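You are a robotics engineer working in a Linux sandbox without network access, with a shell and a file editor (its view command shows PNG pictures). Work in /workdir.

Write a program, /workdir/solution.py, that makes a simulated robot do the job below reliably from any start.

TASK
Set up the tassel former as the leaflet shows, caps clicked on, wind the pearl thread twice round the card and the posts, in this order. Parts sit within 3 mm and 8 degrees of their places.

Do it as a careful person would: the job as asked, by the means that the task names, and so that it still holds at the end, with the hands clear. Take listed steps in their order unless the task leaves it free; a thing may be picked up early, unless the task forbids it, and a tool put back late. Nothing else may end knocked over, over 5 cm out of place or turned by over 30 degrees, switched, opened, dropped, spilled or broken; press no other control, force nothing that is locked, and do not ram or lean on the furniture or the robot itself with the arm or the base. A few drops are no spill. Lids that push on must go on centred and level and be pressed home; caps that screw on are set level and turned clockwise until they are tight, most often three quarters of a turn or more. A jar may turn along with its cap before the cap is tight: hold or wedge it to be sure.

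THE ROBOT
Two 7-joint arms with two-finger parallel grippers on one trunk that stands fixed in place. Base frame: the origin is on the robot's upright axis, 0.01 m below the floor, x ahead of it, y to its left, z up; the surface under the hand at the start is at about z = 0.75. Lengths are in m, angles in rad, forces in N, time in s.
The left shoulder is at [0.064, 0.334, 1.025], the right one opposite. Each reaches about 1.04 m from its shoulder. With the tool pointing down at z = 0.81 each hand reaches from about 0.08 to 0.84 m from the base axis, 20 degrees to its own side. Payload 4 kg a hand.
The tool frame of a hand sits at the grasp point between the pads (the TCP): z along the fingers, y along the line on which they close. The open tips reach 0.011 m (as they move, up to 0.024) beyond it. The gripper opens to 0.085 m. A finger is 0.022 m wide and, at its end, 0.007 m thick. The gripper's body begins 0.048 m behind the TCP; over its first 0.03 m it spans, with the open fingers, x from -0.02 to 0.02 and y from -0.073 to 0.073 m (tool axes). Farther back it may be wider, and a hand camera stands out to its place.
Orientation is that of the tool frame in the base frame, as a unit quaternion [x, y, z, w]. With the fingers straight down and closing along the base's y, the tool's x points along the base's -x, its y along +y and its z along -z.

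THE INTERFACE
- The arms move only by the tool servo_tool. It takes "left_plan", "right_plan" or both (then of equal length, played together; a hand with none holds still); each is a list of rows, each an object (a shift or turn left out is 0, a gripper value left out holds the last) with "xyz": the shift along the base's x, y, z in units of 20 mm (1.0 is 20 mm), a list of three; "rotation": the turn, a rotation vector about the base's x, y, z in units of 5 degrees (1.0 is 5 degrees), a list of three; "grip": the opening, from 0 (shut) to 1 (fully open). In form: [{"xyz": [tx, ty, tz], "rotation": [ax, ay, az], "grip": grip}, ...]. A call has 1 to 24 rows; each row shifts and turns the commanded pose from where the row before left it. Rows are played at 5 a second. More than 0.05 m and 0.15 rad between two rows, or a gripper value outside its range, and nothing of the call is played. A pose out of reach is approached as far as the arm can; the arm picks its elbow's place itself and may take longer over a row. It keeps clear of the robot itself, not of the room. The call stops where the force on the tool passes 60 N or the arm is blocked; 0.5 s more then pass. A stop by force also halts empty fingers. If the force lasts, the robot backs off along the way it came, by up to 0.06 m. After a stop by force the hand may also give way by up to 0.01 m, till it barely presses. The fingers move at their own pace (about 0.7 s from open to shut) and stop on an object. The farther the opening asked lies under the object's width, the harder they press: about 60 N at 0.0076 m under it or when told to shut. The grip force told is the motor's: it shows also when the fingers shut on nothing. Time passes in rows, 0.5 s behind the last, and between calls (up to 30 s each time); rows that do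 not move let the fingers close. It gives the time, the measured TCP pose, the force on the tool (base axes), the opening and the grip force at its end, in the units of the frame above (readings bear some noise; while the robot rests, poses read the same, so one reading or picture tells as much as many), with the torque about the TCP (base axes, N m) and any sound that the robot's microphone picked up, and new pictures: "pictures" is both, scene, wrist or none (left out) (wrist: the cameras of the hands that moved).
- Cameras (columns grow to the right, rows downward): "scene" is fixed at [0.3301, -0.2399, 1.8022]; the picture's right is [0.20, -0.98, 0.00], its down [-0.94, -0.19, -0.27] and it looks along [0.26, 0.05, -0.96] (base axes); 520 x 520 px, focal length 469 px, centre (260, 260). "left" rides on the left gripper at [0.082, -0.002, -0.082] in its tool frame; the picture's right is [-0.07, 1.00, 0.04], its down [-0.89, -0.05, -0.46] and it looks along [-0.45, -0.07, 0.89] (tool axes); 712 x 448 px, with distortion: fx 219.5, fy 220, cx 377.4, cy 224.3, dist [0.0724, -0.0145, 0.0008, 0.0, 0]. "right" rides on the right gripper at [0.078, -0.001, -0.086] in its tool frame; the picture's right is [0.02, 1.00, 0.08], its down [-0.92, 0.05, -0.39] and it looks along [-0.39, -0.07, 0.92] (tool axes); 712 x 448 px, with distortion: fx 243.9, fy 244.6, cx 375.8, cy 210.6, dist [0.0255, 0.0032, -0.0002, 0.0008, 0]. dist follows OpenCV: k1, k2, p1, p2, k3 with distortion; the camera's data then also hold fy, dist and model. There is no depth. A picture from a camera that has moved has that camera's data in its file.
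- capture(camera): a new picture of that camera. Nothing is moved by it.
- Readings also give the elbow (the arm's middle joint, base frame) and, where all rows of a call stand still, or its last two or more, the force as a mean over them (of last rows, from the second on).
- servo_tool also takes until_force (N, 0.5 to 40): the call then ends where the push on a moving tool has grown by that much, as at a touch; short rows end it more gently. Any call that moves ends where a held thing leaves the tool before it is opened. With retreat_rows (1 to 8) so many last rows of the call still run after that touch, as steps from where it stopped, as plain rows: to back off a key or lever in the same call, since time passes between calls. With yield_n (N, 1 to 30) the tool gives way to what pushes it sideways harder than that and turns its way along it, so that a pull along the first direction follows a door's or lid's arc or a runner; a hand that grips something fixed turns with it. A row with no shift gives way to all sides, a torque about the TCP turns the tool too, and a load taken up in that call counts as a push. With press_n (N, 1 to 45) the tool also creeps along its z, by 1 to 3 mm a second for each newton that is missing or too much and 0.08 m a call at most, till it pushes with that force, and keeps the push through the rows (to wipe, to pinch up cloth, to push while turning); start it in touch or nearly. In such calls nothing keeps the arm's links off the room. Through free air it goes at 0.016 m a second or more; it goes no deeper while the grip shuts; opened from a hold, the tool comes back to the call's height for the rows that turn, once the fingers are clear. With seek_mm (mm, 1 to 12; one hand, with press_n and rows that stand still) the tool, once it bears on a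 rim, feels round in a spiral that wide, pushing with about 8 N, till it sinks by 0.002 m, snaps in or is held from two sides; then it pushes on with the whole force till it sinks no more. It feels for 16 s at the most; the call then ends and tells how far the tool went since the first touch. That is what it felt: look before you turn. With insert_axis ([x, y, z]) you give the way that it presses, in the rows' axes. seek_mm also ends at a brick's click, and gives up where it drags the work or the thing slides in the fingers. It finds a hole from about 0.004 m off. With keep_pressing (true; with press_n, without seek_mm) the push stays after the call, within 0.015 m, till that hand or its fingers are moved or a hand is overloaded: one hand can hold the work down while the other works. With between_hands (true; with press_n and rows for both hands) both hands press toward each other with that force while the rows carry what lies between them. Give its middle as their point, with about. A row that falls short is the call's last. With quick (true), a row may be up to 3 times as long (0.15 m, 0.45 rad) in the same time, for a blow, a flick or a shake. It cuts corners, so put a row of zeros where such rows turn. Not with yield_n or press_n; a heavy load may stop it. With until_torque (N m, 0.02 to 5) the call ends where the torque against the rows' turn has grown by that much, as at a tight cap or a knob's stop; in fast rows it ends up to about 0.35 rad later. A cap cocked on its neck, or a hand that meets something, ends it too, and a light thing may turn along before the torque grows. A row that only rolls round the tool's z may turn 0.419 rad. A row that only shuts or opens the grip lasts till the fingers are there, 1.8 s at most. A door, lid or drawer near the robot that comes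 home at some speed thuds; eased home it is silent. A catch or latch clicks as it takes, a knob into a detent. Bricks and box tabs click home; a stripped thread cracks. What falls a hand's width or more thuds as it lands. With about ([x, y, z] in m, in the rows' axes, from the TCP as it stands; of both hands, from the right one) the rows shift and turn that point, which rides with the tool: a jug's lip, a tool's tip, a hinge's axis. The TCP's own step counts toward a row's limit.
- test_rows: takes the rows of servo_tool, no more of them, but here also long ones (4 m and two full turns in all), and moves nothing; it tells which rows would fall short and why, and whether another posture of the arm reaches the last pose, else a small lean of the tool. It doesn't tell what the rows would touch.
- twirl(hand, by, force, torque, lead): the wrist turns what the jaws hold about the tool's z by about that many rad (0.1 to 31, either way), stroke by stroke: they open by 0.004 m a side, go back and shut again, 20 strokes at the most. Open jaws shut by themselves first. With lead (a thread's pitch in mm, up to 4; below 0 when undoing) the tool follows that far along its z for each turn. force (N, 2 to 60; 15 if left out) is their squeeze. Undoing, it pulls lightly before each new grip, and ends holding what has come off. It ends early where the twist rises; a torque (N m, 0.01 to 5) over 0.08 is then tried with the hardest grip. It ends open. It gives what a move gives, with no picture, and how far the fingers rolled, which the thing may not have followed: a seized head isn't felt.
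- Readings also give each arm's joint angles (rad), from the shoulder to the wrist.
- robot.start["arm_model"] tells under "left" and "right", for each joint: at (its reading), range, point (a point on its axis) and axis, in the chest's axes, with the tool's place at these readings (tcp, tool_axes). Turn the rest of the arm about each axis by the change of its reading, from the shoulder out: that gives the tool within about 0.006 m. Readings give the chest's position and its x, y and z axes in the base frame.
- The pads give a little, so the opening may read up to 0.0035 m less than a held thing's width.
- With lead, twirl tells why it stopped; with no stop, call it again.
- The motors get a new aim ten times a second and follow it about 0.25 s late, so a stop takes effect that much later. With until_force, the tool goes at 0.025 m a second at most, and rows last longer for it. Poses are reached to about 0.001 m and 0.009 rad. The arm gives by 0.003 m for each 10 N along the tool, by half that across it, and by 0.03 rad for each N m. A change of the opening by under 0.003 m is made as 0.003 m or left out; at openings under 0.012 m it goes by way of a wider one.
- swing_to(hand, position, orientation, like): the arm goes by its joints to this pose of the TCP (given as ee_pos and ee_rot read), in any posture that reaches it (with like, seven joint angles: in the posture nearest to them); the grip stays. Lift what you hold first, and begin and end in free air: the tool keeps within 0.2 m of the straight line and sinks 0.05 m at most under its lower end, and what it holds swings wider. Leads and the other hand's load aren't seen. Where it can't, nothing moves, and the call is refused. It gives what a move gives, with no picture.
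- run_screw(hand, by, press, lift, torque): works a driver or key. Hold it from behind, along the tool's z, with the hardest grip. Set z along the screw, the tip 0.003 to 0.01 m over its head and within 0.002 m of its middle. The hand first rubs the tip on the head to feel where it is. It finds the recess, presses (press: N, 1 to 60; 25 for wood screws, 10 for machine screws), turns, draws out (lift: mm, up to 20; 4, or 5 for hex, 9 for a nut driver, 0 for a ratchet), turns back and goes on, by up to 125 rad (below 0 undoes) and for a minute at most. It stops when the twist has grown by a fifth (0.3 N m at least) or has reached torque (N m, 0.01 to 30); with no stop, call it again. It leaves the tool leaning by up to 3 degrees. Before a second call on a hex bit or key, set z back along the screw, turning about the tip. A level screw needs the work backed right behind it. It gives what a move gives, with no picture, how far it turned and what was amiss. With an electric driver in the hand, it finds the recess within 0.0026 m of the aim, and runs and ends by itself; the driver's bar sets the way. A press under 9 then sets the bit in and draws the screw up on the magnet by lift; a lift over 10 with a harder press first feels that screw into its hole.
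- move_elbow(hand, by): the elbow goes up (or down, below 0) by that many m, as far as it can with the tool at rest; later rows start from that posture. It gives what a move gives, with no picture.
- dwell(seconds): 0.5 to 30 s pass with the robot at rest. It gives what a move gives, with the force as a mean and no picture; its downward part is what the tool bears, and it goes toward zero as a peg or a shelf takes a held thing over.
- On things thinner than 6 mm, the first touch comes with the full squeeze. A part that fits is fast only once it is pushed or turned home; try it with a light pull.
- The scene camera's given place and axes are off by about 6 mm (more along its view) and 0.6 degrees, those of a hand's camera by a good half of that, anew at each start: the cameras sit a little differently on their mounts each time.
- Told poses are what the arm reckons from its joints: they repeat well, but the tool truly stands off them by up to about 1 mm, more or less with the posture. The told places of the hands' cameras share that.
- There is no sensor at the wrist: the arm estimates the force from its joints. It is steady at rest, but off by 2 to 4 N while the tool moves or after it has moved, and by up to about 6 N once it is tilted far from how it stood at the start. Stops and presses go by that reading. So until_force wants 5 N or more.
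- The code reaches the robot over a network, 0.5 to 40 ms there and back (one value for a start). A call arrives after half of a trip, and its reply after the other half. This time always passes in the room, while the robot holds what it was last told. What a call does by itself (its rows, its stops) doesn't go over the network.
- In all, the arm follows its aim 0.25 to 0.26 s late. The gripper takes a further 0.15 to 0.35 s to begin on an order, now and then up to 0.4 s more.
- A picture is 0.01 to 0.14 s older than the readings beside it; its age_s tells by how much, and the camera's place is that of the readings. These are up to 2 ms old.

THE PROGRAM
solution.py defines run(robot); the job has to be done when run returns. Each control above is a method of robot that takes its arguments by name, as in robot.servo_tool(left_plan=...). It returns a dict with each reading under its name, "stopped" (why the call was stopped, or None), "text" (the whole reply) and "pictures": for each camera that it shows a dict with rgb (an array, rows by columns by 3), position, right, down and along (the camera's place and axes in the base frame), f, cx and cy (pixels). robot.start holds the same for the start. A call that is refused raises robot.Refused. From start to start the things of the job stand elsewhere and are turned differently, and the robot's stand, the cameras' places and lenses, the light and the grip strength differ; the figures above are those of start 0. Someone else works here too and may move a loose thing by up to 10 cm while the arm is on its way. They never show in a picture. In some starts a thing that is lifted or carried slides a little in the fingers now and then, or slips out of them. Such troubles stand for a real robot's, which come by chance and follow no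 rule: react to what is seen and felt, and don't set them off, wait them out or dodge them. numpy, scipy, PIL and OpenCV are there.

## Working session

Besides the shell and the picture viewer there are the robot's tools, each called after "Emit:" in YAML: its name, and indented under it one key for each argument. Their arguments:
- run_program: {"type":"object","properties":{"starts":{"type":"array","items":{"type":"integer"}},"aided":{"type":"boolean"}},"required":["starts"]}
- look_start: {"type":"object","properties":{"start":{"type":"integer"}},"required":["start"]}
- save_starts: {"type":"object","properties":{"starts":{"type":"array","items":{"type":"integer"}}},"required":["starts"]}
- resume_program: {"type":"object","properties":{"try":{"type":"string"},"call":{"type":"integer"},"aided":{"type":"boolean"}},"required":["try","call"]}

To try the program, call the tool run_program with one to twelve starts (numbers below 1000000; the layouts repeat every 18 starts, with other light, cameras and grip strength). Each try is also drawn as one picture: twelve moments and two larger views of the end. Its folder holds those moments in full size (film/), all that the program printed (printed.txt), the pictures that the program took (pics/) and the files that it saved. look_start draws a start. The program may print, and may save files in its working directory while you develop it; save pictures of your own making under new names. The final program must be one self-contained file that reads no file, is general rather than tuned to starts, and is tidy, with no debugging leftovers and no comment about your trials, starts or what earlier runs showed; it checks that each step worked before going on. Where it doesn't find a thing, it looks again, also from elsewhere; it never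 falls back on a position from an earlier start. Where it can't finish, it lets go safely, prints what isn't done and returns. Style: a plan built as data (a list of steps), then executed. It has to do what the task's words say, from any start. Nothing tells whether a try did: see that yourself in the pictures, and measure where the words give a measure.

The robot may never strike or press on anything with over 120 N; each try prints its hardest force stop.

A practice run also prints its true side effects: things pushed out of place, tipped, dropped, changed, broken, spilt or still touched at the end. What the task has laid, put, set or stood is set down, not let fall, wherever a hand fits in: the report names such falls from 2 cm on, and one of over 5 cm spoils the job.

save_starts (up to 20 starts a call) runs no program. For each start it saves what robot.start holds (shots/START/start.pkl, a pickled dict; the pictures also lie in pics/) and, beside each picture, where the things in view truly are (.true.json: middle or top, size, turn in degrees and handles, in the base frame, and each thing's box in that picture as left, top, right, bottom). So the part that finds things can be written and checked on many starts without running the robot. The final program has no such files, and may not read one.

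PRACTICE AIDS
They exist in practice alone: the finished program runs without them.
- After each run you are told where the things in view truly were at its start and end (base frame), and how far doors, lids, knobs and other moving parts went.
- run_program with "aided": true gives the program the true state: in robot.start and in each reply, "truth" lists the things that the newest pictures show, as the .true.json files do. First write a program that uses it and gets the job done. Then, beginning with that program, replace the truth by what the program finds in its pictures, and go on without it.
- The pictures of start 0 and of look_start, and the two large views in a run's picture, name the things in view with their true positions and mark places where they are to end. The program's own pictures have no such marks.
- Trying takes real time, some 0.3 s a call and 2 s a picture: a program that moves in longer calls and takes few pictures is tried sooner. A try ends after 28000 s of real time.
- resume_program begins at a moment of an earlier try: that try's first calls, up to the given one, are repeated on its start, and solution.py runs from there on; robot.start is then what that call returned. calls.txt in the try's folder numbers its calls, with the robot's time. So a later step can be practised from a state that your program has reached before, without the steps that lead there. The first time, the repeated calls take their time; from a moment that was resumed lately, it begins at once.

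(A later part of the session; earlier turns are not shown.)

```bash
cd /workdir && cat src/a_geo.py src/d_arm.py
```

```text
"""Set up the tassel former and wind the pearl thread twice round it.

The right hand builds, the left hand watches from the side and fetches what lies
out of the right hand's reach. Things are found by fitting models of them to the
hand cameras' pictures. Poses are 4x4 matrices; models are given in millimetres.
"""
import contextlib
import copy
import itertools
from typing import Callable, NamedTuple

import cv2
import numpy as np
from scipy import ndimage, signal
from scipy.spatial.transform import Rotation

X, Y, Z = np.eye(3)
MM = 0.001
WORK_HEIGHT = 0.75
DEG = np.pi / 180
CORNERS = np.array(list(itertools.product((-1.0, 1.0), repeat=3)))
inv, norm = np.linalg.inv, np.linalg.norm


# ---------------------------------------------------------------- geometry

def frame(place=(0, 0, 0), axes=np.eye(3)):
    pose = np.eye(4)
    pose[:3, :3], pose[:3, 3] = axes, place
    return pose


def turn(axis, degrees):
    return frame(axes=Rotation.from_rotvec(axis * degrees * DEG).as_matrix())


def carry(pose, points):
    """Points of a body under one pose, or under each of a stack of poses."""
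    moved = np.asarray(points) @ np.swapaxes(pose[..., :3, :3], -1, -2)
    return moved + (pose[:3, 3] if pose.ndim == 2 else pose[:, None, :3, 3])


def nudged(pose, steps, axes=np.eye(3)):
    """The pose after a shift and a turn about its own origin, both along the given axes."""
    steps = np.asarray(steps, float)
    out = np.broadcast_to(pose, steps.shape[:-1] + (4, 4)).copy()
    out[..., :3, :3] = Rotation.from_rotvec(steps[..., 3:] @ axes.T).as_matrix() @ pose[..., :3, :3]
    out[..., :3, 3] += steps[..., :3] @ axes.T
    return out


def lattice(*ranges):
    return np.stack(np.meshgrid(*ranges, indexing="ij"), -1).reshape(-1, len(ranges)).astype(float)


def span(reach, step):
    count = int(round(reach / step))
    return np.arange(-count, count + 1) * step


def first(items):
    return items[0]


def unit(vectors):
    return vectors / np.maximum(norm(vectors, axis=-1, keepdims=True), 1e-12)


def wrap(degrees, period=360):
    return (degrees + period / 2) % period - period / 2


def bearing(vector):
    return np.arctan2(vector[..., 1], vector[..., 0]) / DEG


def angle(a, b):
    return np.arccos(np.clip(unit(a) @ unit(b), -1, 1)) / DEG


def entry(origin, rays, half):
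    """How far along each ray a box about the origin of coordinates begins (inf: missed)."""
    slope = 1 / np.where(np.abs(rays) < 1e-9, 1e-9, rays)
    middle, spread = -origin * slope, half * np.abs(slope)
    near, far = (middle - spread).max(-1), (middle + spread).min(-1)
    return np.where((near < far) & (far > 0), near, np.inf)


def in_sight(eye, points, boxes):
    """The share of the points that none of the boxes hides from the eye."""
    return np.all([entry((eye - pose[:3, 3]) @ pose[:3, :3], (points - eye) @ pose[:3, :3], half) > 1
                   for pose, half in boxes], 0).mean()


def clearance(poses, carried, boxes):
    """For each pose of a body made of the carried boxes, its gap to the nearest of the other boxes."""
    moved = np.concatenate([poses @ local for local, _ in carried])
    halves = np.repeat([half for _, half in carried], len(poses), 0)
    least = np.full(len(moved), 0.1)
    for pose, half in boxes:
        local = inv(pose) @ moved
        near = norm(np.maximum(np.abs(local[:, :3, 3]) - half, 0), axis=1) - norm(halves, axis=1) < least
        own = np.swapaxes(local[near, :3, :3], 1, 2)
        crossed = np.cross(own[:, :, None], np.eye(3)).reshape(-1, 9, 3)
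        axes = unit(np.concatenate([own, own * 0 + np.eye(3), crossed + 1e-9], 1))
        gaps = (np.abs(axes @ local[near, :3, 3:]) - np.abs(axes) @ half[:, None]
                - np.abs(axes @ local[near, :3, :3]) @ halves[near, :, None])
        least[near] = np.minimum(least[near], gaps.max((1, 2)))
    return least.reshape(len(carried), -1).min(0)


# ---------------------------------------------------------------- models

class Shape:
    """A body as solid boxes, short edge pieces and sample points on its surface."""

    def __init__(self, scale, colour=None, trust=1):
        self.k, self.colour, self.trust = scale * MM, colour, trust
        self.boxes, self.hollows = [], []
        self.ends, self.faces = np.zeros((0, 2, 3)), np.zeros((0, 2, 3))
        self.smooth = np.zeros(0, bool)
        self.skin, self.area = np.zeros((0, 3)), np.zeros((0, 3))

    def edge(self, a, b, face, other, step, smooth=False):
        """An edge between two faces; a smooth one shows only on the silhouette."""
        count = max(1, int(round(norm(b - a) / step)))
        knots = np.linspace(a, b, count + 1) * self.k
        self.ends = np.r_[self.ends, np.stack([knots[:-1], knots[1:]], 1)]
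        self.faces = np.r_[self.faces, [[face, other]] * count]
        self.smooth = np.r_[self.smooth, [smooth] * count]

    def ring(self, middle, half, face, side, step):
        """A level rectangle of edges; its side faces look out (1) or in (-1), or it is flat (0)."""
        for out, along in ((X, Y), (-X, Y), (Y, X), (-Y, X)):
            mid, reach = middle + out * [*half, 0], along * [*half, 0]
            self.edge(mid - reach, mid + reach, face, out * side if side else face, step)

    def solid(self, middle, half, patch=None):
        middle, half = np.array(middle, float), np.array(half, float)
        self.boxes.append((frame(middle * self.k), half * self.k))
        for axis, sign in itertools.product(range(3), (-1, 1)) if patch else ():
            counts = np.maximum(1, np.round(2 * half / patch)).astype(int)
            ranges = [((np.arange(n) + 0.5) / n * 2 - 1) * h for n, h in zip(counts, half)]
            ranges[axis] = [sign * half[axis]]
            points = lattice(*ranges) + middle
            area = np.eye(3)[axis] * sign * 4 * half.prod() / half[axis] / len(points)
            self.skin = np.r_[self.skin, points * self.k]
            self.area = np.r_[self.area, [area] * len(points)]

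    def block(self, middle, half, step, patch=None):
        self.solid(middle, half, patch)
        middle, half = np.array(middle, float), np.array(half, float)
        for up in (Z, -Z):
            self.ring(middle + up * half, half[:2], up, 1, step)
        for a, b in itertools.product((X, -X), (Y, -Y)):
            self.edge(middle + (a + b - Z) * half, middle + (a + b + Z) * half, a, b, step)

    def turned(self, profile, sectors):
        """A body of revolution from (radius, height) pairs, bottom to top."""
        around = np.arange(sectors) * 2 * np.pi / sectors
        mesh = np.array([[[r * np.cos(t), r * np.sin(t), z] for t in around] for r, z in profile])
        beside = np.roll(mesh, -1, 1)
        area = np.cross(beside[:-1] - mesh[1:], beside[1:] - mesh[:-1]) / 2
        face = unit(area)
        for i, j in np.ndindex(face.shape[:2]):
            if i:
                self.edge(mesh[i, j], beside[i, j], face[i - 1, j], face[i, j], np.inf, True)
            if profile[i][1] != profile[i + 1][1]:
                self.edge(mesh[i, j], mesh[i + 1, j], face[i, j - 1], face[i, j], np.inf, True)
        middles = (mesh[1:] + mesh[:-1] + beside[1:] + beside[:-1]) / 4
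        self.skin = np.r_[self.skin, middles.reshape(-1, 3) * self.k]
        self.area = np.r_[self.area, area.reshape(-1, 3)]

    def hollow(self, middle, face, around):
        """A hole or groove, which looks darker than the points around it."""
        self.hollows.append((np.array([middle, *(middle + np.array(around))]) * self.k, face))

    def placed(self, pose):
        return [(pose @ local, half) for local, half in self.boxes]


SOCKET_Y = 29.8
POST_HOLDERS = ((70, -134.7), (70, -199.4))
CARD_HOLDER = (-3, -168)


def make_shapes(scale):
    """The things of the job. Each has z up and its long level axis along y when in its place."""
    colours = dict(board=None, felt=None, stand="green", post="wood", pin="wood", collar="wood", card="wood",
                   cap="red", bead="teal")
    shapes = {name: Shape(scale, colour) for name, colour in colours.items()}
    board, felt, stand, post, pin, collar, card, cap, bead = shapes.values()
    board.block((0, 0, -5.7), (119.5, 239.6, 4.7), 25)
    for shape in (board, felt):
        shape.ring(0.4 * Z, (112.5, 232.4), Z, 0, 25)
    for x, y in POST_HOLDERS:
        board.solid((x, y, 9), (12.5, 14.5, 9))
    board.solid((*CARD_HOLDER, 9), (6.5, 29.5, 9))
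    stand.solid((0, 0, 7.5), (49.3, 68.9, 7), 20)
    stand.ring(14.4 * Z, (49.9, 69.8), Z, 1, 14)
    stand.ring(0.7 * Z, (49.3, 68.9), -Z, 1, 14)
    for y in (SOCKET_Y, -SOCKET_Y):
        stand.solid((0, y, 25.4), (12.4, 14.4, 10.4))
        stand.ring(y * Y + 35.8 * Z, (13, 15.2), Z, 1, 14)
        stand.ring(y * Y + 15.1 * Z, (12.4, 14.4), -Z, 1, 14)
    stand.smooth[:] = True
    post.block((0, 0, 0), (7, 9, 56), 14, 9)
    pin.solid((0, 0, 0), (7, 9, 56))
    for shape in (post, pin):
        shape.turned([(3, 56), (3, 60), (3, 63), (2, 65), (0, 66)], 6)
        shape.solid((0, 0, 60.5), (2, 2, 4.5))
    for face, z in itertools.product((Y, -Y), (-25, 10, 48)):
        post.hollow(9 * face + z * Z, face, [4.3 * X, -4.3 * X])
    for up in (Z, -Z):
        collar.ring(6 * up, (16.6, 18.6), up, 1, 12)
        collar.ring(4.5 * up, (7.6, 9.6), up, -1, 12)
    for a, b in itertools.product((X, -X), (Y, -Y)):
        collar.edge(16.6 * a + 18.6 * b - 6 * Z, 16.6 * a + 18.6 * b + 6 * Z, a, b, 12)
    for sign in (-1, 1):
        collar.solid((0, sign * 14.1, 0), (16.6, 4.5, 6), 9)
        collar.solid((sign * 12.1, 0, 0), (4.5, 9.6, 6), 9)
    card.block((0, 0, 0), (1, 24, 40), 12, 12)
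    cap.turned([(0, -9), (11.4, -9), (12.1, -4), (11.7, 1), (9.4, 7.5), (0, 9.2)], 16)
    cap.hollow(-9 * Z, -Z, [[7 * np.cos(t), 7 * np.sin(t), 0] for t in range(6)])
    cap.solid((0, 0, 0), (10.5, 10.5, 9))
    bead.turned([(0, -7.5), (5, -7.5), (8.6, -3), (8.6, 3), (5, 7.5), (0, 7.5)], 12)
    bead.solid((0, 0, 0), (7.5, 7.5, 7.5))
    return shapes


def tip_reach(gap):
    """How far the fingertips stand beyond the TCP at this opening."""
    return np.sqrt(0.0575 ** 2 - (gap / 2 - 0.0055) ** 2) - 0.0332


def leaflet_shape():
    """The leaflet with its dark panel, from the middle of its lower edge; x runs up the sheet."""
    leaflet = Shape(1, "green")
    leaflet.solid((163, 0, -8), (163, 210, 8))
    leaflet.solid((64.5, -130.5, 0), (48.5, 70.5, 0.1), 14)
    leaflet.ring(np.array([64.5, -130.5, 0]), (48.5, 70.5), Z, 0, 20)
    return leaflet


def pad_shape():
    """The clean edges of a finger pad, from the middle of its inner face's tip."""
    pad = Shape(1, trust=4)
    for a, b, step in (((-7, 0.2, 0.9), (7, 0.2, 0.9), 4), ((-11, 0.2, -5), (-11, 0.2, -25), 4),
                       ((10, 1.2, -1.2), (10, 5.7, -1.2), 1.5)):
        pad.edge(np.array(a), np.array(b), X, -X, step)
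    return pad


def gripper_boxes(gap, camera):
    """The gripper at this opening, with its camera and wrist, as boxes in the tool frame."""
    tip, boxes = tip_reach(gap), []
    for side in (-1, 1):
        def link(a, b, width, thickness):
            a, b = np.array([0, side * a[0], a[1]]), np.array([0, side * b[0], b[1]])
            along = unit(b - a)
            axes = np.c_[X, np.cross(along, X), along]
            boxes.append((frame((a + b) / 2, axes), np.array([width, thickness, norm(b - a) / 2])))
        y = gap / 2
        link((y + 0.00375, tip), (y + 0.00375, tip - 0.0375), 0.011, 0.00375)
        link((y + 0.006, tip - 0.008), (y + 0.011, tip - 0.04), 0.008, 0.005)
        link((y + 0.003, tip - 0.042), (y + 0.032, tip - 0.052), 0.0135, 0.009)
        link((y + 0.007, tip - 0.042), (0.0127, -0.078), 0.0195, 0.007)
        link((y + 0.0255, tip - 0.051), (0.055 + 0.3 * y, -0.085), 0.0135, 0.007)
    boxes.append((frame([0, 0, -0.063]), np.array([0.02, 0.02, 0.015])))
    boxes.append((frame([0, 0, -0.112]), np.array([0.038, 0.045, 0.039])))
    boxes.append((frame([0, 0, -0.24]), np.array([0.047, 0.047, 0.09])))
    boxes.append((frame(camera - [0, 0, 0.015]), np.array([0.025, 0.035, 0.025])))
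    return boxes


# ---------------------------------------------------------------- the arms

WRIST_TO_TCP, UPPER_ARM, FOREARM, STRETCH = 0.3095, 0.421, 0.3144, 0.7275
# How far the elbow may stand out to the side, in degrees about the line from shoulder to wrist.
SWIVELS = np.arange(10, 105, 0.5)
# The joint angles that are used: clear of the joints' ends, and of a straight shoulder, elbow or wrist.
JOINT_RANGES = np.array([(-2.8, 2.8), (0.25, 2), (-2.8, 2.8), (0.28, 2.42), (-0.7, 2.75), (0.55, 1.92), (-2.85, 2.85)])
FULLY_OPEN = 0.085


class Trouble(Exception):
    """Something did not go as planned; the step may be tried again."""


def attitude(heading, lean, roll=0):
    """Tool axes with the fingers leaning from straight down toward a heading, the camera on top."""
    angles = np.stack(np.broadcast_arrays(heading, roll, np.negative(lean)), -1)
    return Rotation.from_euler("ZXY", angles, degrees=True).as_matrix() * [1, -1, -1]


def raised(pose, height):
    return frame(height * Z) @ pose


class Arm:
    """One arm with its gripper and camera, and the part that it holds."""

    def __init__(self, robot, reading, name):
        self.robot, self.reading, self.name = robot, reading, name
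        self.side = 1 if name == "left" else -1
        upright, level = reading["arm_model"][name]["point"][:2]
        self.shoulder = reading["chest position"] + np.r_[upright[:2], level[2]] @ reading["chest axes"]
        picture = reading["pictures"][name]
        self.camera, self.eye = Camera(picture), carry(inv(self.pose), picture["position"])
        self.other = self.part = self.hold = self.width = self.origin = None
        self.clicked = False

    def call(self, control, **arguments):
        try:
            reply = getattr(self.robot, control)(**arguments)
        except self.robot.Refused as refusal:
            raise Trouble(f"{control} was refused: {refusal}") from None
        self.reading.update(reply)
        self.clicked |= any(sound in str(reply.get("heard")) for sound in ("snap", "click"))
        return reply

    def read(self, what):
        return np.array(self.reading[f"{self.name}_{what}"], float)

    @property
    def pose(self):
        return frame(self.read("ee_pos"), Rotation.from_quat(self.read("ee_rot")).as_matrix())

    @property
    def gap(self):
        return float(self.read("finger_gap"))

    @property
    def holding(self):
        return self.part is not None and self.gap > max(0.4 * self.width, self.width - 0.0033)

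    def boxes(self, gap=None):
        return gripper_boxes(self.gap if gap is None else gap, self.eye)

    def placed(self, pose=None):
        return [((self.pose if pose is None else pose) @ local, half) for local, half in self.boxes()]

    def angles(self, poses):
        """Heading, lean and roll, with the heading in the range that this wrist can turn through."""
        euler = Rotation.from_matrix(poses[..., :3, :3] * [1, -1, -1]).as_euler("ZXY", degrees=True)
        middle = -70 * self.side
        return np.stack([wrap(euler[..., 0] - middle) + middle, -euler[..., 2], euler[..., 1]], -1)

    def postures(self, poses, swivels):
        """The joint angles and the elbow's place for each tool pose and each swivel."""
        wrist = (poses[:, :3, 3] - WRIST_TO_TCP * poses[:, :3, 2] - self.shoulder)[:, None]
        reach = np.clip(norm(wrist, axis=-1, keepdims=True), 0.2, UPPER_ARM + FOREARM - 1e-4)
        line, out = unit(wrist), unit(np.cross(Z, wrist))
        along = (UPPER_ARM ** 2 - FOREARM ** 2 + reach ** 2) / (2 * reach)
        swivels = np.reshape(swivels, (-1, 1)) * DEG
        across = np.cross(line, out) * np.cos(swivels) + self.side * out * np.sin(swivels)
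        elbow = along * line + np.sqrt(UPPER_ARM ** 2 - along ** 2) * across
        hinge = np.cross(across, line)
        upper, fore = (np.stack([np.cross(hinge, link), hinge, link], -1)
                       for link in (unit(elbow), unit(reach * line - elbow)))
        hand = np.swapaxes(fore, -1, -2) @ poses[:, None, :3, :3] * [-1, -1, 1]

        def ball(axes, first_sign):
            return [first_sign * np.arctan2(axes[..., 1, 2], axes[..., 0, 2]), np.arccos(axes[..., 2, 2].clip(-1, 1)),
                    self.side * np.arctan2(axes[..., 2, 1], -axes[..., 2, 0])]

        bend = np.arccos((upper[..., 2] * fore[..., 2]).sum(-1))
        return np.stack(ball(upper, -self.side) + [bend] + ball(hand, self.side), -1), self.shoulder + elbow

    @property
    def swivel(self):
        return SWIVELS[norm(self.postures(self.pose[None], SWIVELS)[1][0] - self.read("elbow"), axis=1).argmin()]

    def eased(self, poses, hold=None, part=None):
        """The poses, leaned by a few degrees about the held part's foot where the arm is too short for them."""
        hold, part = (hold, part) if part else (self.hold, self.part)
        pivots = (poses @ hold)[:, :3, 3] + part.shape.skin[:, 2].min() * Z if part else poses[:, :3, 3]
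        home, back = self.shoulder - pivots, poses[:, :3, 3] - WRIST_TO_TCP * poses[:, :3, 2] - pivots
        a, b = norm(home, axis=1), norm(back, axis=1)
        now, widest = np.arccos(np.clip([(home * back).sum(1), (a * a + b * b - STRETCH ** 2) / 2] / a / b, -1, 1))
        turns = unit(np.cross(back, home)) * np.clip(now - widest, 0, 4.5 * DEG)[:, None]
        levers = poses[:, :3, 3] - pivots
        return nudged(poses, np.c_[Rotation.from_rotvec(turns).apply(levers) - levers, turns])

    def comfort(self, poses, swivels):
        """For each tool pose and each swivel, the least margin to any limit and how awkward it is."""
        joints, elbow = self.postures(poses, swivels)
        wrist = (poses[:, :3, 3] - WRIST_TO_TCP * poses[:, :3, 2])[:, None] + 0 * elbow
        over_table = [elbow[..., 2] - WORK_HEIGHT - 0.16, wrist[..., 2] - WORK_HEIGHT - 0.1]
        under_shelf = [np.maximum(1.28 - joint[..., 2], 0.5 - joint[..., 0]) for joint in (elbow, wrist)]
        margins = np.concatenate([joints - JOINT_RANGES[:, 0], JOINT_RANGES[:, 1] - joints,
                                  8 * np.stack(over_table + under_shelf + [wrist[..., 0] - 0.18], -1)], -1)
        return margins.min(-1), (np.maximum(1 - margins / 0.45, 0) ** 2).sum(-1) + ((swivels - 55) / 80) ** 2

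    def strain(self, poses, slack=0.0):
        """How awkward each tool pose is for this arm (inf: out of reach)."""
        margin, cost = self.comfort(poses, np.arange(20, 100, 15))
        heading = self.angles(poses)[:, 0] * -self.side
        fine = (margin > -slack) & (np.abs(heading[:, None] - 70) < 165)
        return np.where(fine, cost, np.inf).min(1) + ((heading - 30) / 150) ** 2

    def prepare(self, poses):
        """Move the elbow so that the arm gets through as many of the poses as it can; tells how many.

        On its way the arm takes the postures that change its joints least, so the elbow drifts.
        """
        poses = np.array([self.pose] + poses)
        (joints, elbows), (margin, cost) = self.postures(poses, SWIVELS), self.comfort(poses, SWIVELS)
        now = SWIVELS.searchsorted(self.swivel)
        fine = margin > min(-0.08, margin[0, now] - 0.02)
        fine[1:, [0, -1]] = False
        track = [[now] + [start for start in range(10, len(SWIVELS), 15)
                          if fine[0, min(start, now):max(start, now) + 1].all()]]
        for before, after in zip(joints, joints[1:]):
            track.append(norm(after - before[track[-1], None], axis=-1).argmin(1))
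        visited = np.arange(len(poses))[:, None], np.array(track)
        counts = fine[visited].cumprod(0).sum(0) - 1
        bother = (visited[1][0] != now) * (0.3 if len(poses) > 8 else 10)
        best = np.lexsort((cost[visited].mean(0) / 2 + cost[visited][-1] + bother, -counts))[0]
        if counts[best] < 1:
            raise Trouble(f"the {self.name} arm has no posture for its way")
        if best:
            by = elbows[0, track[0][best], 2] - self.read("elbow")[2]
            self.call("move_elbow", hand=self.name, by=float(np.clip(by, -0.4, 0.4)))
        return counts[best] if counts[best] == len(poses) - 1 else max(1, 2 * counts[best] // 3)

    def aimed(self, eye, heading, lean):
        """The tool pose that puts the camera at this place."""
        axes = attitude(heading, lean)
        return frame(eye - axes @ self.eye, axes)

    def between(self, start, end, step, at_least=0):
        """Poses from start to end, close enough together to be rows."""
        a, b = self.angles(start), self.angles(end)
        count = int(max(norm(end[:3, 3] - start[:3, 3]) / step, norm(b - a) / 7, at_least)) + 1
        return [frame(place, attitude(*angles)) for place, angles in
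                zip(np.linspace(start[:3, 3], end[:3, 3], count + 1)[1:], np.linspace(a, b, count + 1)[1:])]

    def move(self, legs, gap=None, **options):
        """Go through legs of (pose, step). Tells whether the tool touched something on the way."""
        way, poses = [self.pose], [self.pose]
        for pose, step in legs:
            way += list(self.eased(np.array(self.between(way[-1], pose, step))))
        # A joint that is hurried lags, and the others make up for it, which throws the elbow off.
        haste = np.abs(wrap(np.diff(self.postures(np.array(way), [55, self.swivel])[0], axis=0) / DEG)).max((1, 2)) / 9
        for pose, count in zip(way[1:], haste):
            poses += self.between(poses[-1], pose, 0.045, min(count, 3))
        grip = {} if gap is None else {"grip": gap / FULLY_OPEN}
        while len(poses) > 1:
            count = min(24, len(poses) if options or len(poses) < 7 else self.prepare(poses[1:]))
            rows = [{"xyz": ((b - a)[:3, 3] / 0.02).tolist(),
                     "rotation": (Rotation.from_matrix((b @ inv(a))[:3, :3]).as_rotvec() / DEG / 5).tolist(), **grip}
                    for a, b in zip(poses[:count], poses[1:])]
            reply, poses = self.call("servo_tool", **{f"{self.name}_plan": rows}, **options), poses[count:]
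            if self.part is not None and not self.holding:
                raise Trouble(f"the {self.part.kind} slipped out of the fingers")
            if reply["stopped"] and "until_force" in options:
                return True
            if reply["stopped"] or any("out of reach" in key for key in reply):
                raise Trouble(f"the {self.name} arm did not get where it should")
        return False

    def go(self, pose, step=0.02, **options):
        return self.move([(pose, step)], **options)

    def grip(self, gap):
        self.call("servo_tool", **{f"{self.name}_plan": [{"grip": float(np.clip(gap / FULLY_OPEN, 0, 1))}]})

    def swing(self, pose):
        self.call("swing_to", hand=self.name, position=pose[:3, 3].tolist(),
                  orientation=Rotation.from_matrix(pose[:3, :3]).as_quat().tolist(),
                  like=self.postures(pose[None], 55)[0][0, 0].tolist())

    @property
    def twisted(self):
        """Whether the arm is in none of the postures that are planned with."""
        return norm(self.postures(self.pose[None], SWIVELS)[0][0] - self.read("joint angles"), axis=1).min() > 1

    def look(self):
        picture = self.call("capture", camera=self.name)["pictures"][self.name]
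        return View(self.camera, picture, self.placed() + self.other.placed(), self.pose, self.gap)
```

```bash
cd /workdir && sed -n 262,284p src/f_job.py; cat src/b_view.py src/e_plan.py
```

```text
        grip = arm.pose @ frame((tip_reach(arm.gap) - 0.008) * Z)
        slides = lattice(span(6, 2), [0], span(6, 3), [0], span(12, 2 if part.kind in ("post", "card") else 6), [0])
        if part.kind == "cap":
            slides = slides[slides[:, 4] == 0]
        poses = nudged(grip, slides * spread(1, 1, 1, 1, 1, 1), axes) @ inv(grip) @ part.pose
        doubt = spread(1.2, 0.3, 1.2, 0.3, 1.5, 0.3)
        unlikely = 0.09 * np.tanh(norm(slides * [1, 1, 1, 0, 0.5, 0], axis=1) / 6)
        part.pose = refine(views, part.shape, climb(views, part.shape, poses, doubt, axes, unlikely), doubt, axes)
        note(" held", (inv(arm.pose) @ part.pose - arm.hold)[:3, 3] / MM, Rotation.from_matrix((inv(arm.pose) @ part.pose @ inv(arm.hold))[:3, :3]).as_rotvec() / DEG, versus(part.kind, part.pose), [support([view], part.shape, part.pose[None])[0] for view in views])  #DEV
        show("held", views, part.shape, part.pose)  #DEV
        arm.hold = inv(arm.pose) @ part.pose

    # ------------------------------------------------------------ taking and setting down

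    def pick(self, part, grasp, views):
        arm = grasp.arm
        part.misses += 1
        self.park(arm.other)
        self.travel(arm, raised(grasp.pick, 0.04), grasp.opening)
        close = arm.look()
        self.bench.prepare([close], part.kind, part)
        hold = inv(grasp.pick) @ part.pose
        level = spread(0.7, 0.7, 0.01, 0.01, 0.01, 0.01 if part.kind in ROUND else 1)


# ---------------------------------------------------------------- pictures

# From log RGB to brightness, red over green and green over blue.
TONE = np.array([[1 / 3, 1, 0], [1 / 3, -1, 1], [1 / 3, 0, -1]], np.float32)
CONTRAST = np.array([1, 2, 2], np.float32)
BLACK = 6.0


def sample(image, pixels, method=cv2.INTER_LINEAR):
    """The image's values at an array of (column, row) positions."""
    flat = pixels.reshape(-1, 2).astype(np.float32)
    grid = np.resize(flat, (len(flat) // 512 + 1, 512, 2))
    values = cv2.remap(image, grid, None, method, borderMode=cv2.BORDER_REPLICATE)
    return values.reshape((-1,) + image.shape[2:])[:len(flat)].reshape(pixels.shape[:-1] + image.shape[2:])


def excess(values, where):
    """The values less their mean over those pixels around that belong to a region."""
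    total, count = (cv2.blur(np.float32(where * layer), (101, 101)) for layer in (values, 1))
    return values - total / (count + 1e-6)


def grain(tone):
    """The direction of the edges at each pixel, as cosine and sine of twice its angle; 0 where there is none."""
    right, down = (cv2.Sobel(tone * CONTRAST, -1, *order, scale=1 / 8) for order in ((1, 0), (0, 1)))
    moments = np.stack([right ** 2 - down ** 2, 2 * right * down, right ** 2 + down ** 2], -2).sum(-1)
    moments = cv2.GaussianBlur(moments, (0, 0), 0.8)
    return moments[..., :2] / (moments[..., 2:] + 0.04 ** 2)


class Camera:
    """A camera's lens, and what has been learned of its mounting error and its colours."""

    WIDEST = 1.7

    def __init__(self, picture):
        self.focal = np.array([picture["f"], picture.get("fy", picture["f"])], float)
        self.centre = np.array([picture["cx"], picture["cy"]], float)
        self.dist = np.array(picture.get("dist", np.zeros(5)), float)
        self.size = np.array(picture["rgb"].shape[1::-1])
        self.mount = np.eye(4)
        tone = (np.log(picture["rgb"] + BLACK) @ TONE).reshape(-1, 3)
        low, high = np.percentile(tone[:, 0], [55, 80])
        self.white = np.median(tone[(tone[:, 0] >= low) & (tone[:, 0] <= high)], 0)
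        self.felt = (0.4, -0.15)
        seen = (lattice(range(self.size[1]), range(self.size[0]))[:, ::-1] - self.centre) / self.focal
        ideal = seen.copy()
        for _ in range(12):
            ideal = np.clip(ideal + 0.7 * (seen - self.bend(ideal)), -2.5, 2.5)
        self.rays = np.c_[ideal, np.ones(len(ideal))].reshape(self.size[1], self.size[0], 3).astype(np.float32)

    def bend(self, ideal):
        k1, k2, p1, p2, k3 = self.dist
        x, y = ideal[..., 0], ideal[..., 1]
        r = np.minimum(x * x + y * y, self.WIDEST ** 2)
        grow = 1 + r * (k1 + r * (k2 + r * k3)) + 2 * (p1 * y + p2 * x)
        return np.stack([x * grow + p2 * r, y * grow + p1 * r], -1)

    def project(self, points):
        """Pixels of points in the camera's frame, and whether they lie in the picture."""
        ideal = np.clip(points[..., :2] / np.maximum(points[..., 2:], 0.005), -4, 4)
        pixels = self.bend(ideal) * self.focal + self.centre
        inside = ((pixels > 3) & (pixels < self.size - 4)).all(-1)
        return pixels, inside & (points[..., 2] > 0.02) & (norm(ideal, axis=-1) < self.WIDEST)


class View:
    """One picture, with the robot's parts that may show in it."""

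    def __init__(self, camera, picture, robot_boxes=(), tool=None, gap=None):
        self.camera, self.robot_boxes, self.tool, self.gap = camera, list(robot_boxes), tool, gap
        axes = np.array([picture["right"], picture["down"], picture["along"]], float).T
        self.told = frame(picture["position"], Rotation.from_matrix(axes).as_matrix())
        self.rgb = cv2.GaussianBlur(picture["rgb"].astype(np.float32), (0, 0), 0.6) + BLACK
        self.tone = np.log(self.rgb) @ TONE
        self.grain = grain(self.tone)
        self.depth, self.match = self.cover([]), np.zeros(self.rgb.shape[:2], np.float32)

    @property
    def pose(self):
        return self.told @ self.camera.mount

    def cover(self, boxes, margin=0.0004):
        """The depth of the nearest of these boxes at every second pixel (inf where there is none)."""
        rays = self.camera.rays[::2, ::2]
        depth = np.full(rays.shape[:2], np.inf, np.float32)
        for pose, half in boxes:
            local = inv(self.pose) @ pose
            corners = carry(local, CORNERS * (half + margin))
            origin = -local[:3, 3] @ local[:3, :3]
            if corners[:, 2].max() < 0.02 or (np.abs(origin) < half + margin).all():
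                continue
            pixels = self.camera.project(corners)[0] / 2
            slack = 3 + 0.1 * np.ptp(pixels) if corners[:, 2].min() > 0.02 else 1000
            (u0, v0), (u1, v1) = np.maximum([pixels.min(0) - slack, pixels.max(0) + slack], 0).astype(int)
            window = depth[v0:v1, u0:u1]
            window[:] = np.minimum(window, entry(origin, rays[v0:v1, u0:u1] @ local[:3, :3], half + margin))
        return depth

    def region(self, boxes):
        """The pixels in which these boxes would show."""
        covered = np.isfinite(self.cover(boxes, 0.0015)).repeat(2, 0).repeat(2, 1)
        return covered[:self.rgb.shape[0], :self.rgb.shape[1]]

    def likeness(self, colour, felt=None):
        """How much each pixel looks like the colour, from -1 to 1."""
        bright, red, warm = np.moveaxis(self.tone - self.camera.white, -1, 0)
        felt_red, felt_warm = self.camera.felt

        def unlike_felt():
            """Glossy wood may look just like the felt, so in front of the felt that tells nothing."""
            tint = warm - red * felt_warm / felt_red
            around = cv2.medianBlur(np.uint8(np.clip(tint, 0, 0.11) * 2000), 101) / 2000
            gloss = np.clip((excess(bright, felt & (bright < -0.5)) - 0.2) / 0.2, -0.2, 0.7)
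            dull = np.minimum(0.5, (-bright - 0.4) / 0.15)
            return np.maximum((tint - 1.3 * around - 0.055) / (0.045 + 0.4 * around), np.where(felt, gloss, dull))

        tests = {
            "felt": lambda: [(-bright - 0.55) / 0.15, (np.abs(red) - 0.08) / 0.05],
            "wood": lambda: [unlike_felt(), (red + 0.3 * warm - 0.13) / 0.06, (felt_red + 0.4 - red) / 0.1],
            "red": lambda: [(red - felt_red - 0.33) / 0.15],
            "green": lambda: [(-red - 0.12) / 0.08],
            "teal": lambda: [(-red - warm - 0.45) / 0.12, (-red - 0.2) / 0.1],
        }[colour]()
        return np.clip(np.min(tests, 0), -1, 1).astype(np.float32)

    def expect(self, colour, blockers=(), lookalikes=(), felt=()):
        """Get ready to look for a thing of this colour among other things that are known."""
        self.depth = self.cover(self.robot_boxes + list(blockers))
        if colour:
            self.match = self.likeness(colour, self.region(felt) & ~self.region(self.robot_boxes))
            self.match[self.region(lookalikes) & (self.match > 0)] = 0

    def sight(self, points):
        """Pixels of points in the camera's frame, and whether they can be seen."""
        pixels, inside = self.camera.project(points)
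        return pixels, inside & (points[..., 2] < sample(self.depth, pixels / 2, cv2.INTER_NEAREST) + 0.003)

    def read(self, image, points):
        """An image's values at points in the room, and whether the points can be seen."""
        pixels, seen = self.sight(carry(inv(self.pose), points))
        return sample(image, pixels), seen

    def ground(self, pixels, height):
        """Where the pixels' rays meet a level plane."""
        rays = sample(self.camera.rays, np.asarray(pixels)) @ self.pose[:3, :3].T
        return self.pose[:3, 3] + rays * (height - self.pose[2, 3]) / np.minimum(rays[..., 2:], -1e-3)


def unhidden(shape, eyes, points):
    """Which of a shape's points its own boxes leave in sight, for each place of the eye."""
    free = np.ones((len(eyes), len(points)), bool)
    for local, half in shape.boxes if len(shape.boxes) > 1 else ():
        free &= entry((eyes - local[:3, 3])[:, None], points - eyes[:, None], half - 0.0002) > 1
    return free


def outline(view, shape, poses):
    """The shape's edge pieces in the picture, for a stack of poses in the camera's frame.

    Gives their ends in pixels, their normals, and their lengths as seen (0 where hidden).
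    """
    eyes, middles = inv(poses)[:, :3, 3], shape.ends.mean(1)
    facing = (np.einsum("nsk,sfk->nsf", eyes[:, None] - middles, shape.faces) > 0).sum(-1)
    points = carry(poses, shape.ends.reshape(-1, 3)).reshape(len(poses), -1, 2, 3)
    pixels, seen = view.sight(points)
    seen = seen.all(-1) & np.where(shape.smooth, facing == 1, facing > 0) & unhidden(shape, eyes, middles)
    along = pixels[:, :, 1] - pixels[:, :, 0]
    length = norm(along, axis=-1) * seen * np.where(facing == 1, 1, 0.5)
    return pixels, unit(along)[..., ::-1] * [1, -1], length


def find_edges(view, shape, pose, reach):
    """Match the shape's edge pieces to the colour edges within some pixels of them."""
    pixels, normals, length = (part[0] for part in outline(view, shape, pose[None]))
    use = length > 0.8
    pixels, normals, length = pixels[use], normals[use], length[use]
    offsets = span(reach + 1.5, 0.5)
    along = pixels[:, :1] + np.linspace(0.12, 0.88, 7)[:, None] * (pixels[:, 1:] - pixels[:, :1])
    profile = sample(view.rgb, along[:, None] + offsets[:, None, None] * normals[:, None, None]).mean(2)
    change, level = profile[:, 2:] - profile[:, :-2], profile[:, 1:-1]
    slope = norm(change / level.mean(1, keepdims=True) @ TONE * CONTRAST, axis=-1)
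    strength = norm(change / level @ TONE * CONTRAST, axis=-1)[:, 1:-1]
    before, at, after = slope[:, :-2], slope[:, 1:-1], slope[:, 2:]
    peak = (at > before) & (at >= after)
    where = offsets[2:-2] + 0.25 * (after - before) / np.maximum(2 * at - before - after, 1e-6) * peak
    merit = peak * strength / (strength + 0.25) * np.exp(-0.5 * (where / (0.8 * reach)) ** 2)
    best = np.arange(len(merit)), merit.argmax(1)
    weight = peak[best] * strength[best] ** 2 / (strength[best] ** 2 + 0.1 ** 2) * np.minimum(length / 8, 1)
    points = shape.ends.mean(1)[use]
    target = (view.camera.project(carry(pose, points))[0] * normals).sum(1) + where[best]
    return points, normals, target, weight * shape.trust


def settle(layout, spread, reaches=(4, 3, 2, 1.5)):
    """Adjust unknowns until the models' edges lie on those in the pictures.

    layout(unknowns) lists (view, shape, pose in the camera's frame); spread is how far
    each unknown may be expected to lie from 0.
    """
    spread = np.array(spread, float)
    x = np.zeros(len(spread))
    for reach in reaches:
        matches = [find_edges(*sighting, reach) for sighting in layout(x * spread)]
        trust = np.concatenate([match[3] for match in matches])

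        def misses(trial):
            return np.concatenate([
                (view.camera.project(carry(pose, points))[0] * normals).sum(1) - target
                for (view, _, pose), (points, normals, target, _) in zip(layout(trial * spread), matches)])

        miss = misses(x)
        slopes = np.stack([(misses(x + 0.01 * e) - miss) / 0.01 for e in np.eye(len(x))], 1)
        step = np.zeros(len(x))
        for _ in range(6):
            weight = trust / (1 + ((miss + slopes @ step) / (0.35 * reach)) ** 2) / 0.5 ** 2
            step = -np.linalg.solve(slopes.T * weight @ slopes + np.eye(len(x)), slopes.T * weight @ miss + x)
        x += step
    return x * spread


def support(views, shape, poses):
    """How well the pictures bear out each pose of the shape: about 1 when fully, 0 or less when not."""
    total, weights = np.zeros(len(poses)), np.full(len(poses), 0.2)
    for view in views:
        local = inv(view.pose) @ poses
        if not view.camera.project(carry(local, shape.skin[::9]))[1].any():
            continue
        eyes = inv(local)[:, :3, 3]
        area = np.maximum(np.einsum("nsk,sk->ns", unit(eyes[:, None] - shape.skin), shape.area), 0)
        area *= unhidden(shape, eyes, shape.skin + 0.0005 * unit(shape.area))
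        pixels, seen = view.sight(carry(local, shape.skin))
        share = area * seen / (area.sum(1, keepdims=True) + 1e-9)
        shown = share.sum(1)
        evidence = 0.25 * (share * sample(view.match, pixels)).sum(1)
        pixels, normals, length = outline(view, shape, local)
        use = length > 0
        along = pixels[use][:, :1] + np.array([[0.2], [0.5], [0.8]]) * np.diff(pixels[use], axis=1)
        across = normals[use][:, None]
        step = norm((sample(view.tone, along + across) - sample(view.tone, along - across)).mean(1) * CONTRAST, axis=1)
        border = (sample(view.match, along + 2 * across) - sample(view.match, along - 2 * across)).mean(1)
        merit = np.zeros(length.shape)
        x, y = normals[use].T
        aligned = (sample(view.grain, along).mean(1) * np.c_[x * x - y * y, 2 * x * y]).sum(1)
        merit[use] = 0.5 * step / (step + 0.3) + 0.15 * np.abs(border) + 0.8 * aligned - 0.44
        evidence += shown * (merit * length).sum(1) / (length.sum(1) + 1)
        for points, face in shape.hollows:
            pixels, seen = view.sight(carry(local, points))
            bright = sample(view.tone, pixels)[..., 0]
            facing = np.clip(unit(eyes - points[0]) @ face / 0.2 - 1, 0, 1) * seen.all(1)
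            darkness = np.clip(bright[:, 1:].min(1) - bright[:, 0] - 0.1, -0.15, 0.3)
            evidence += facing * darkness / np.sqrt(len(shape.hollows))
        sharpness = min(1.0, view.camera.focal[0] * MM / norm(eyes, axis=1).mean() / 1.5)
        worth = sharpness * np.sqrt(np.minimum(4 * area.sum(1) / norm(shape.area, axis=1).sum(), 1))
        total += worth * evidence
        weights += worth * np.sqrt(shown)
    return total / weights.mean()


def climb(views, shape, poses, spread, axes=np.eye(3), unlikely=0):
    """Search round the best of the poses, ever more narrowly, for what the pictures bear out best."""
    chance = np.random.default_rng(0)
    steps, unlikely = np.zeros((len(poses), 6)), np.zeros(len(poses)) + unlikely
    for width, keep in ((1, 10), (0.7, 8), (0.4, 5), (0.2, 3), (0, 1)):
        merit = support(views, shape, nudged(poses, steps, axes)) - 0.003 * ((steps / spread) ** 2).sum(1)
        best = np.argsort(unlikely - merit)[:keep]
        parents = np.resize(best, 150)
        poses, steps, unlikely = poses[parents], steps[parents], unlikely[parents]
        steps[len(best):] += chance.normal(size=(150 - len(best), 6)) * spread * width
    return nudged(poses[0], steps[0], axes)


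def refine(views, shape, pose, spread, axes=np.eye(3), reaches=(3, 2, 1.5)):
    def layout(steps):
        return [(view, shape, inv(view.pose) @ nudged(pose, steps, axes)) for view in views]
    return nudged(pose, settle(layout, spread, reaches), axes)


def find_rectangle(view, middle, reach, half, yaws, scales, cell):
    """The level rectangle near middle that best covers the colour looked for: (merit, pose, scale)."""
    ticks, best = span(reach + max(half), cell), (-np.inf, None, None)
    plane = lattice(ticks, ticks, [0])
    for yaw in yaws:
        base = frame(middle) @ turn(Z, yaw)
        match, seen = view.read(view.match, carry(base, plane))
        plan = (match * seen).reshape(len(ticks), -1)
        for scale in scales:
            size = 2 * np.round(np.array(half) * scale / cell - 0.5).astype(int) + 1
            inner = ndimage.uniform_filter(plan, size) * size.prod()
            band = ndimage.uniform_filter(plan, size + 8) * (size + 8).prod() - inner
            merit = (inner / size.prod() - band / ((size + 8).prod() - size.prod())).ravel() / 2
            merit[np.abs(plane).max(1) > reach] = -1
            if merit.max() > best[0]:
                best = merit.max(), base @ frame(plane[merit.argmax()]), scale
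    return best


# ---------------------------------------------------------------- choosing a grasp

class Handling(NamedTuple):
    """How a kind of part is held and put in its place; lengths in mm."""
    widths: dict        # turn of the closing line from the part's y: (width, cost)
    grip_height: float  # of the gripped point, along the part's z
    offset: float       # how far that point may lie off the pads' middle line
    bite: tuple         # how far it lies inside the pads: at least, and at best
    lean: float         # of the fingers, at best
    seat: float = 0     # height of the part's middle over the stand's foot
    entry: float = 0    # height over the seat at which it meets what guides it
    hover: float = 0    # height over the seat at which it is lined up


def all_round(width):
    return {spin: (width, 0) for spin in range(0, 360, 15)}


HANDLING = {
    "post": Handling({0: (18, 0), 180: (18, 0), 90: (14, 0.8), 270: (14, 0.8)}, 39, 8, (2, 12), 30, 72, 20, 40),
    "collar": Handling({0: (37.2, 0), 180: (37.2, 0), 90: (33.2, 1), 270: (33.2, 1)}, 0, 4, (-2, 3), 33, 42, 92, 106),
    "card": Handling({90: (2, 0), 270: (2, 0)}, 36, 0, (11, 11), 22, 88, 80, 92),
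    "cap": Handling(all_round(24), -2.5, 8, (2.4, 6), 18, 137, 9, 16),
    "bead": Handling(all_round(18), 0, 7, (2.5, 5), 20),
}
ROUND = ("cap", "bead")
TWO_SIDED = ("collar", "card")


class Grasp(NamedTuple):
    cost: float
    arm: Arm
    pick: np.ndarray        # the tool pose that takes the part
    width: float
    opening: float
    spin: float             # turn of the closing line from the part's y
    end_lean: float         # the lean at which the part lies as wanted
    put: np.ndarray = None  # the tool pose that sets it down
    short: float = 0        # the last bit of the way, which it slides by itself where the fingers do not fit


def seat_pose(bench, kind, side):
    return bench.stand @ frame(np.array([0, side * SOCKET_Y, HANDLING[kind].seat]) * bench.k)


def take_pose(bench, part, point, axes, width, end_lean, drop):
    """The tool pose with these axes that holds the point deepest while the fingertips clear the
    surface, here and (but for the drop allowed) where it is set down; and that depth in mm."""
    handling = HANDLING[part.kind]
    bites = lattice(span(handling.offset, 1), [0], np.arange(handling.bite[0], handling.bite[1] + 0.1, 0.4))
    tips = (bites * [-1, 0, 1] * MM)[:, None] + lattice([-0.0105, 0.0105], span(width / 2 + 0.008, width / 2 + 0.008)[::2], [0])
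    here = point + tips @ axes.T
    spare = (4 if part.kind == "bead" else 1.2 + 2.5 * (part.misses % 2) * (part.kind == "collar")) * MM
    end_axes = attitude(0, end_lean)
    underside = ((carry(part.pose, part.shape.skin) - point) @ axes @ end_axes[2]).min()
    fine = ((here[..., 2] > bench.floor(here, 2.5) + spare) & (tips @ end_axes[2] > underside - drop)).all(1)
    depth = np.minimum(bites[:, 2], 12 - np.abs(bites[:, 0]) * 1.15)
    best = np.where(fine, depth - 0.1 * np.abs(bites[:, 0]), -np.inf).argmax()
    if not fine[best] or depth[best] < handling.bite[0]:
        return None, 0
    return frame(point - axes @ (bites[best] * [1, 0, -1] * MM + tip_reach(width) * Z), axes), depth[best]


def crowding(bench, arm, poses, gap, but):
    """A cost for how near the gripper comes to other things (inf where it would touch them)."""
    room = clearance(poses, arm.boxes(gap), bench.obstacles(but))
    above = clearance(poses, arm.boxes(gap), bench.ground(2.5))
    return np.where((room > 0.0015) & (above > -0.0005), (0.003 / np.maximum(room, 0.001)) ** 1.5, np.inf)


def grasps(bench, arm, part, tilt, drop):
    """The best ways to take the part such that it can be set down with its axis at this tilt."""
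    handling, axes, found = HANDLING[part.kind], part.pose[:3, :3], []
    if part.kind == "bead":
        axes = turn(Z, bearing(axes[:, 2]))[:3, :3]
    elif part.kind == "cap":
        level = unit(np.cross(Z + 1e-4 * X, axes[:, 2]))
        axes = np.c_[np.cross(level, axes[:, 2]), level, axes[:, 2]]
    chance = np.random.default_rng(part.misses)
    lowered = range(0, 90, 20) if part.kind == "post" and not part.upright else [0]
    for (spin, (width, cost)), lower in itertools.product(handling.widths.items(), lowered):
        line, width = axes @ turn(Z, spin)[:3, 1], width * bench.k
        point = carry(part.pose, (handling.grip_height - lower) * bench.k * Z)
        if abs(line[2]) > 0.55:
            continue
        cost += lower / 60 + 2 * line[2] ** 2 + 2 * np.sin(spin * DEG) ** 2 * (part.kind == "bead")
        for lean in range(-25, 76, 5):
            tool = attitude(bearing(line) - 90, lean, np.arcsin(line[2]) / DEG)
            axis = axes[:, 2] @ tool
            upright = np.arctan2(axis[0], -axis[2]) / DEG
            end_lean = wrap(upright + tilt - 20, 180 if part.kind in TWO_SIDED else 360) + 20
            if not -50 < end_lean < 80:
                continue
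            pick, depth = take_pose(bench, part, point, tool, width, end_lean, drop)
            if pick is not None:
                total = (cost + abs(end_lean - handling.lean) / 35 + ((lean - 25) / 60) ** 2
                         + (handling.bite[1] - depth) / (1 + np.ptp(handling.bite))
                         + 0.3 * min(part.misses, 3) * chance.random())
                found += [Grasp(total + dearer, arm, pick, width, width + more, spin, end_lean)
                          for more, dearer in ((0.014, 0), (0.007, 0.5))]
    if not found:
        return []
    picks, openings = np.array([grasp.pick for grasp in found]), np.array([grasp.opening for grasp in found])
    costs = np.array([grasp.cost for grasp in found]) + arm.strain(picks) / 2 + arm.strain(raised(picks, 0.05)) / 2
    for opening in np.unique(openings[np.isfinite(costs)]):
        chosen = (openings == opening) & np.isfinite(costs)
        costs[chosen] += crowding(bench, arm, picks[chosen], opening, part)
    return [found[i]._replace(cost=costs[i]) for i in np.argsort(costs)[:24] if np.isfinite(costs[i])]


def with_put(bench, part, grasp, places, headings, hover):
    """The grasp with the best of the tool poses that bring the part's middle to one of the places."""
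    arm, hold = grasp.arm, inv(grasp.pick) @ part.pose
    puts = np.array([frame(place - axes @ hold[:3, 3], axes) for place in places
                     for axes in attitude(np.asarray(headings), grasp.end_lean)])
    over = arm.eased(raised(puts, hover), hold, part)
    costs = (arm.strain(puts) + arm.strain(over)) / 2 + 30 * norm((over - puts)[:, :3, 2], axis=1)
    costs += norm(puts[:, :3, 3] - part.place, axis=1)
    chosen = np.argsort(costs)[:30]
    costs = costs[chosen] + crowding(bench, arm, raised(puts[chosen], 0.002), grasp.width + 0.006, part)
    return grasp._replace(cost=grasp.cost + costs.min(), put=puts[chosen[costs.argmin()]])


def cheapest(options):
    best = min(options, key=first, default=None)
    return best if best is not None and np.isfinite(best.cost) else None


def plan_to_seat(bench, arms, part, side):
    """A grasp with which the part can go straight to its seat, or None."""
    seat, hover = seat_pose(bench, part.kind, side), HANDLING[part.kind].hover * bench.k
    choices = [grasp._replace(cost=grasp.cost + 0.25 * arm.side) for arm in arms
               for grasp in grasps(bench, arm, part, 0, -0.0005) if part.kind == "post" or 0 <= grasp.end_lean < 61]
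    for short in (0, 0.005, 0.01, 0.015) if part.kind == "card" else (0,):
        options = []
        for grasp in choices:
            turns = np.arange(0, 360, 15) if part.kind in ROUND else np.array([0, 180]) + grasp.spin
            options.append(with_put(bench, part, grasp._replace(short=short), [seat[:3, 3] + short * Z],
                                    bearing(seat[:3, 0]) + turns, hover + 0.003 - short))
        if cheapest(options):
            return cheapest(options)
    return None


def plan_to_spot(bench, arms, part):
    """A grasp with which the part can be set down at a free spot: upright, or else on its side."""
    if part.kind == "card":
        return None
    spots, options = bench.free_spots(part), []
    may_lie = part.pose[2, 2] < {"cap": -0.2, "post": 0.9}.get(part.kind, -2)
    for arm, tilt in itertools.product(arms, (0, 90, -90) if may_lie else (0,)):
        for grasp in grasps(bench, arm, part, tilt, 0.002)[:12]:
            turned = attitude(0, grasp.end_lean) @ grasp.pick[:3, :3].T @ part.pose[:3, :3]
            height, headings = -(part.shape.skin @ turned[2]).min(), np.arange(0, 360, 20)
            if tilt and part.kind == "post":
                headings = 80 - bearing(turned[:, 2]) + span(40, 20)
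            grasp = grasp._replace(cost=grasp.cost + (3.2 if tilt else 1.2))
            options.append(with_put(bench, part, grasp, spots + height * Z, headings, 0.05))
    return cheapest(options)


def winding_way(start, end):
    """Evenly spaced bearings and places, in the stand's frame, on a rounded loop about the former."""
    bearings = np.linspace(start, end, 1000)
    ahead, left = np.cos(bearings * DEG), np.sin(bearings * DEG)
    radius = ((ahead / np.where(ahead > 0, 0.078, 0.04)) ** 4 + (left / 0.105) ** 4) ** -0.25
    places = np.c_[radius * ahead, radius * left, np.full(len(radius), 0.108)]
    walked = np.r_[0, np.cumsum(norm(np.diff(places, axis=0), axis=1))]
    chosen = np.r_[np.searchsorted(walked, np.arange(0, walked[-1], 0.012)), -1]
    return bearings[chosen], places[chosen]
```

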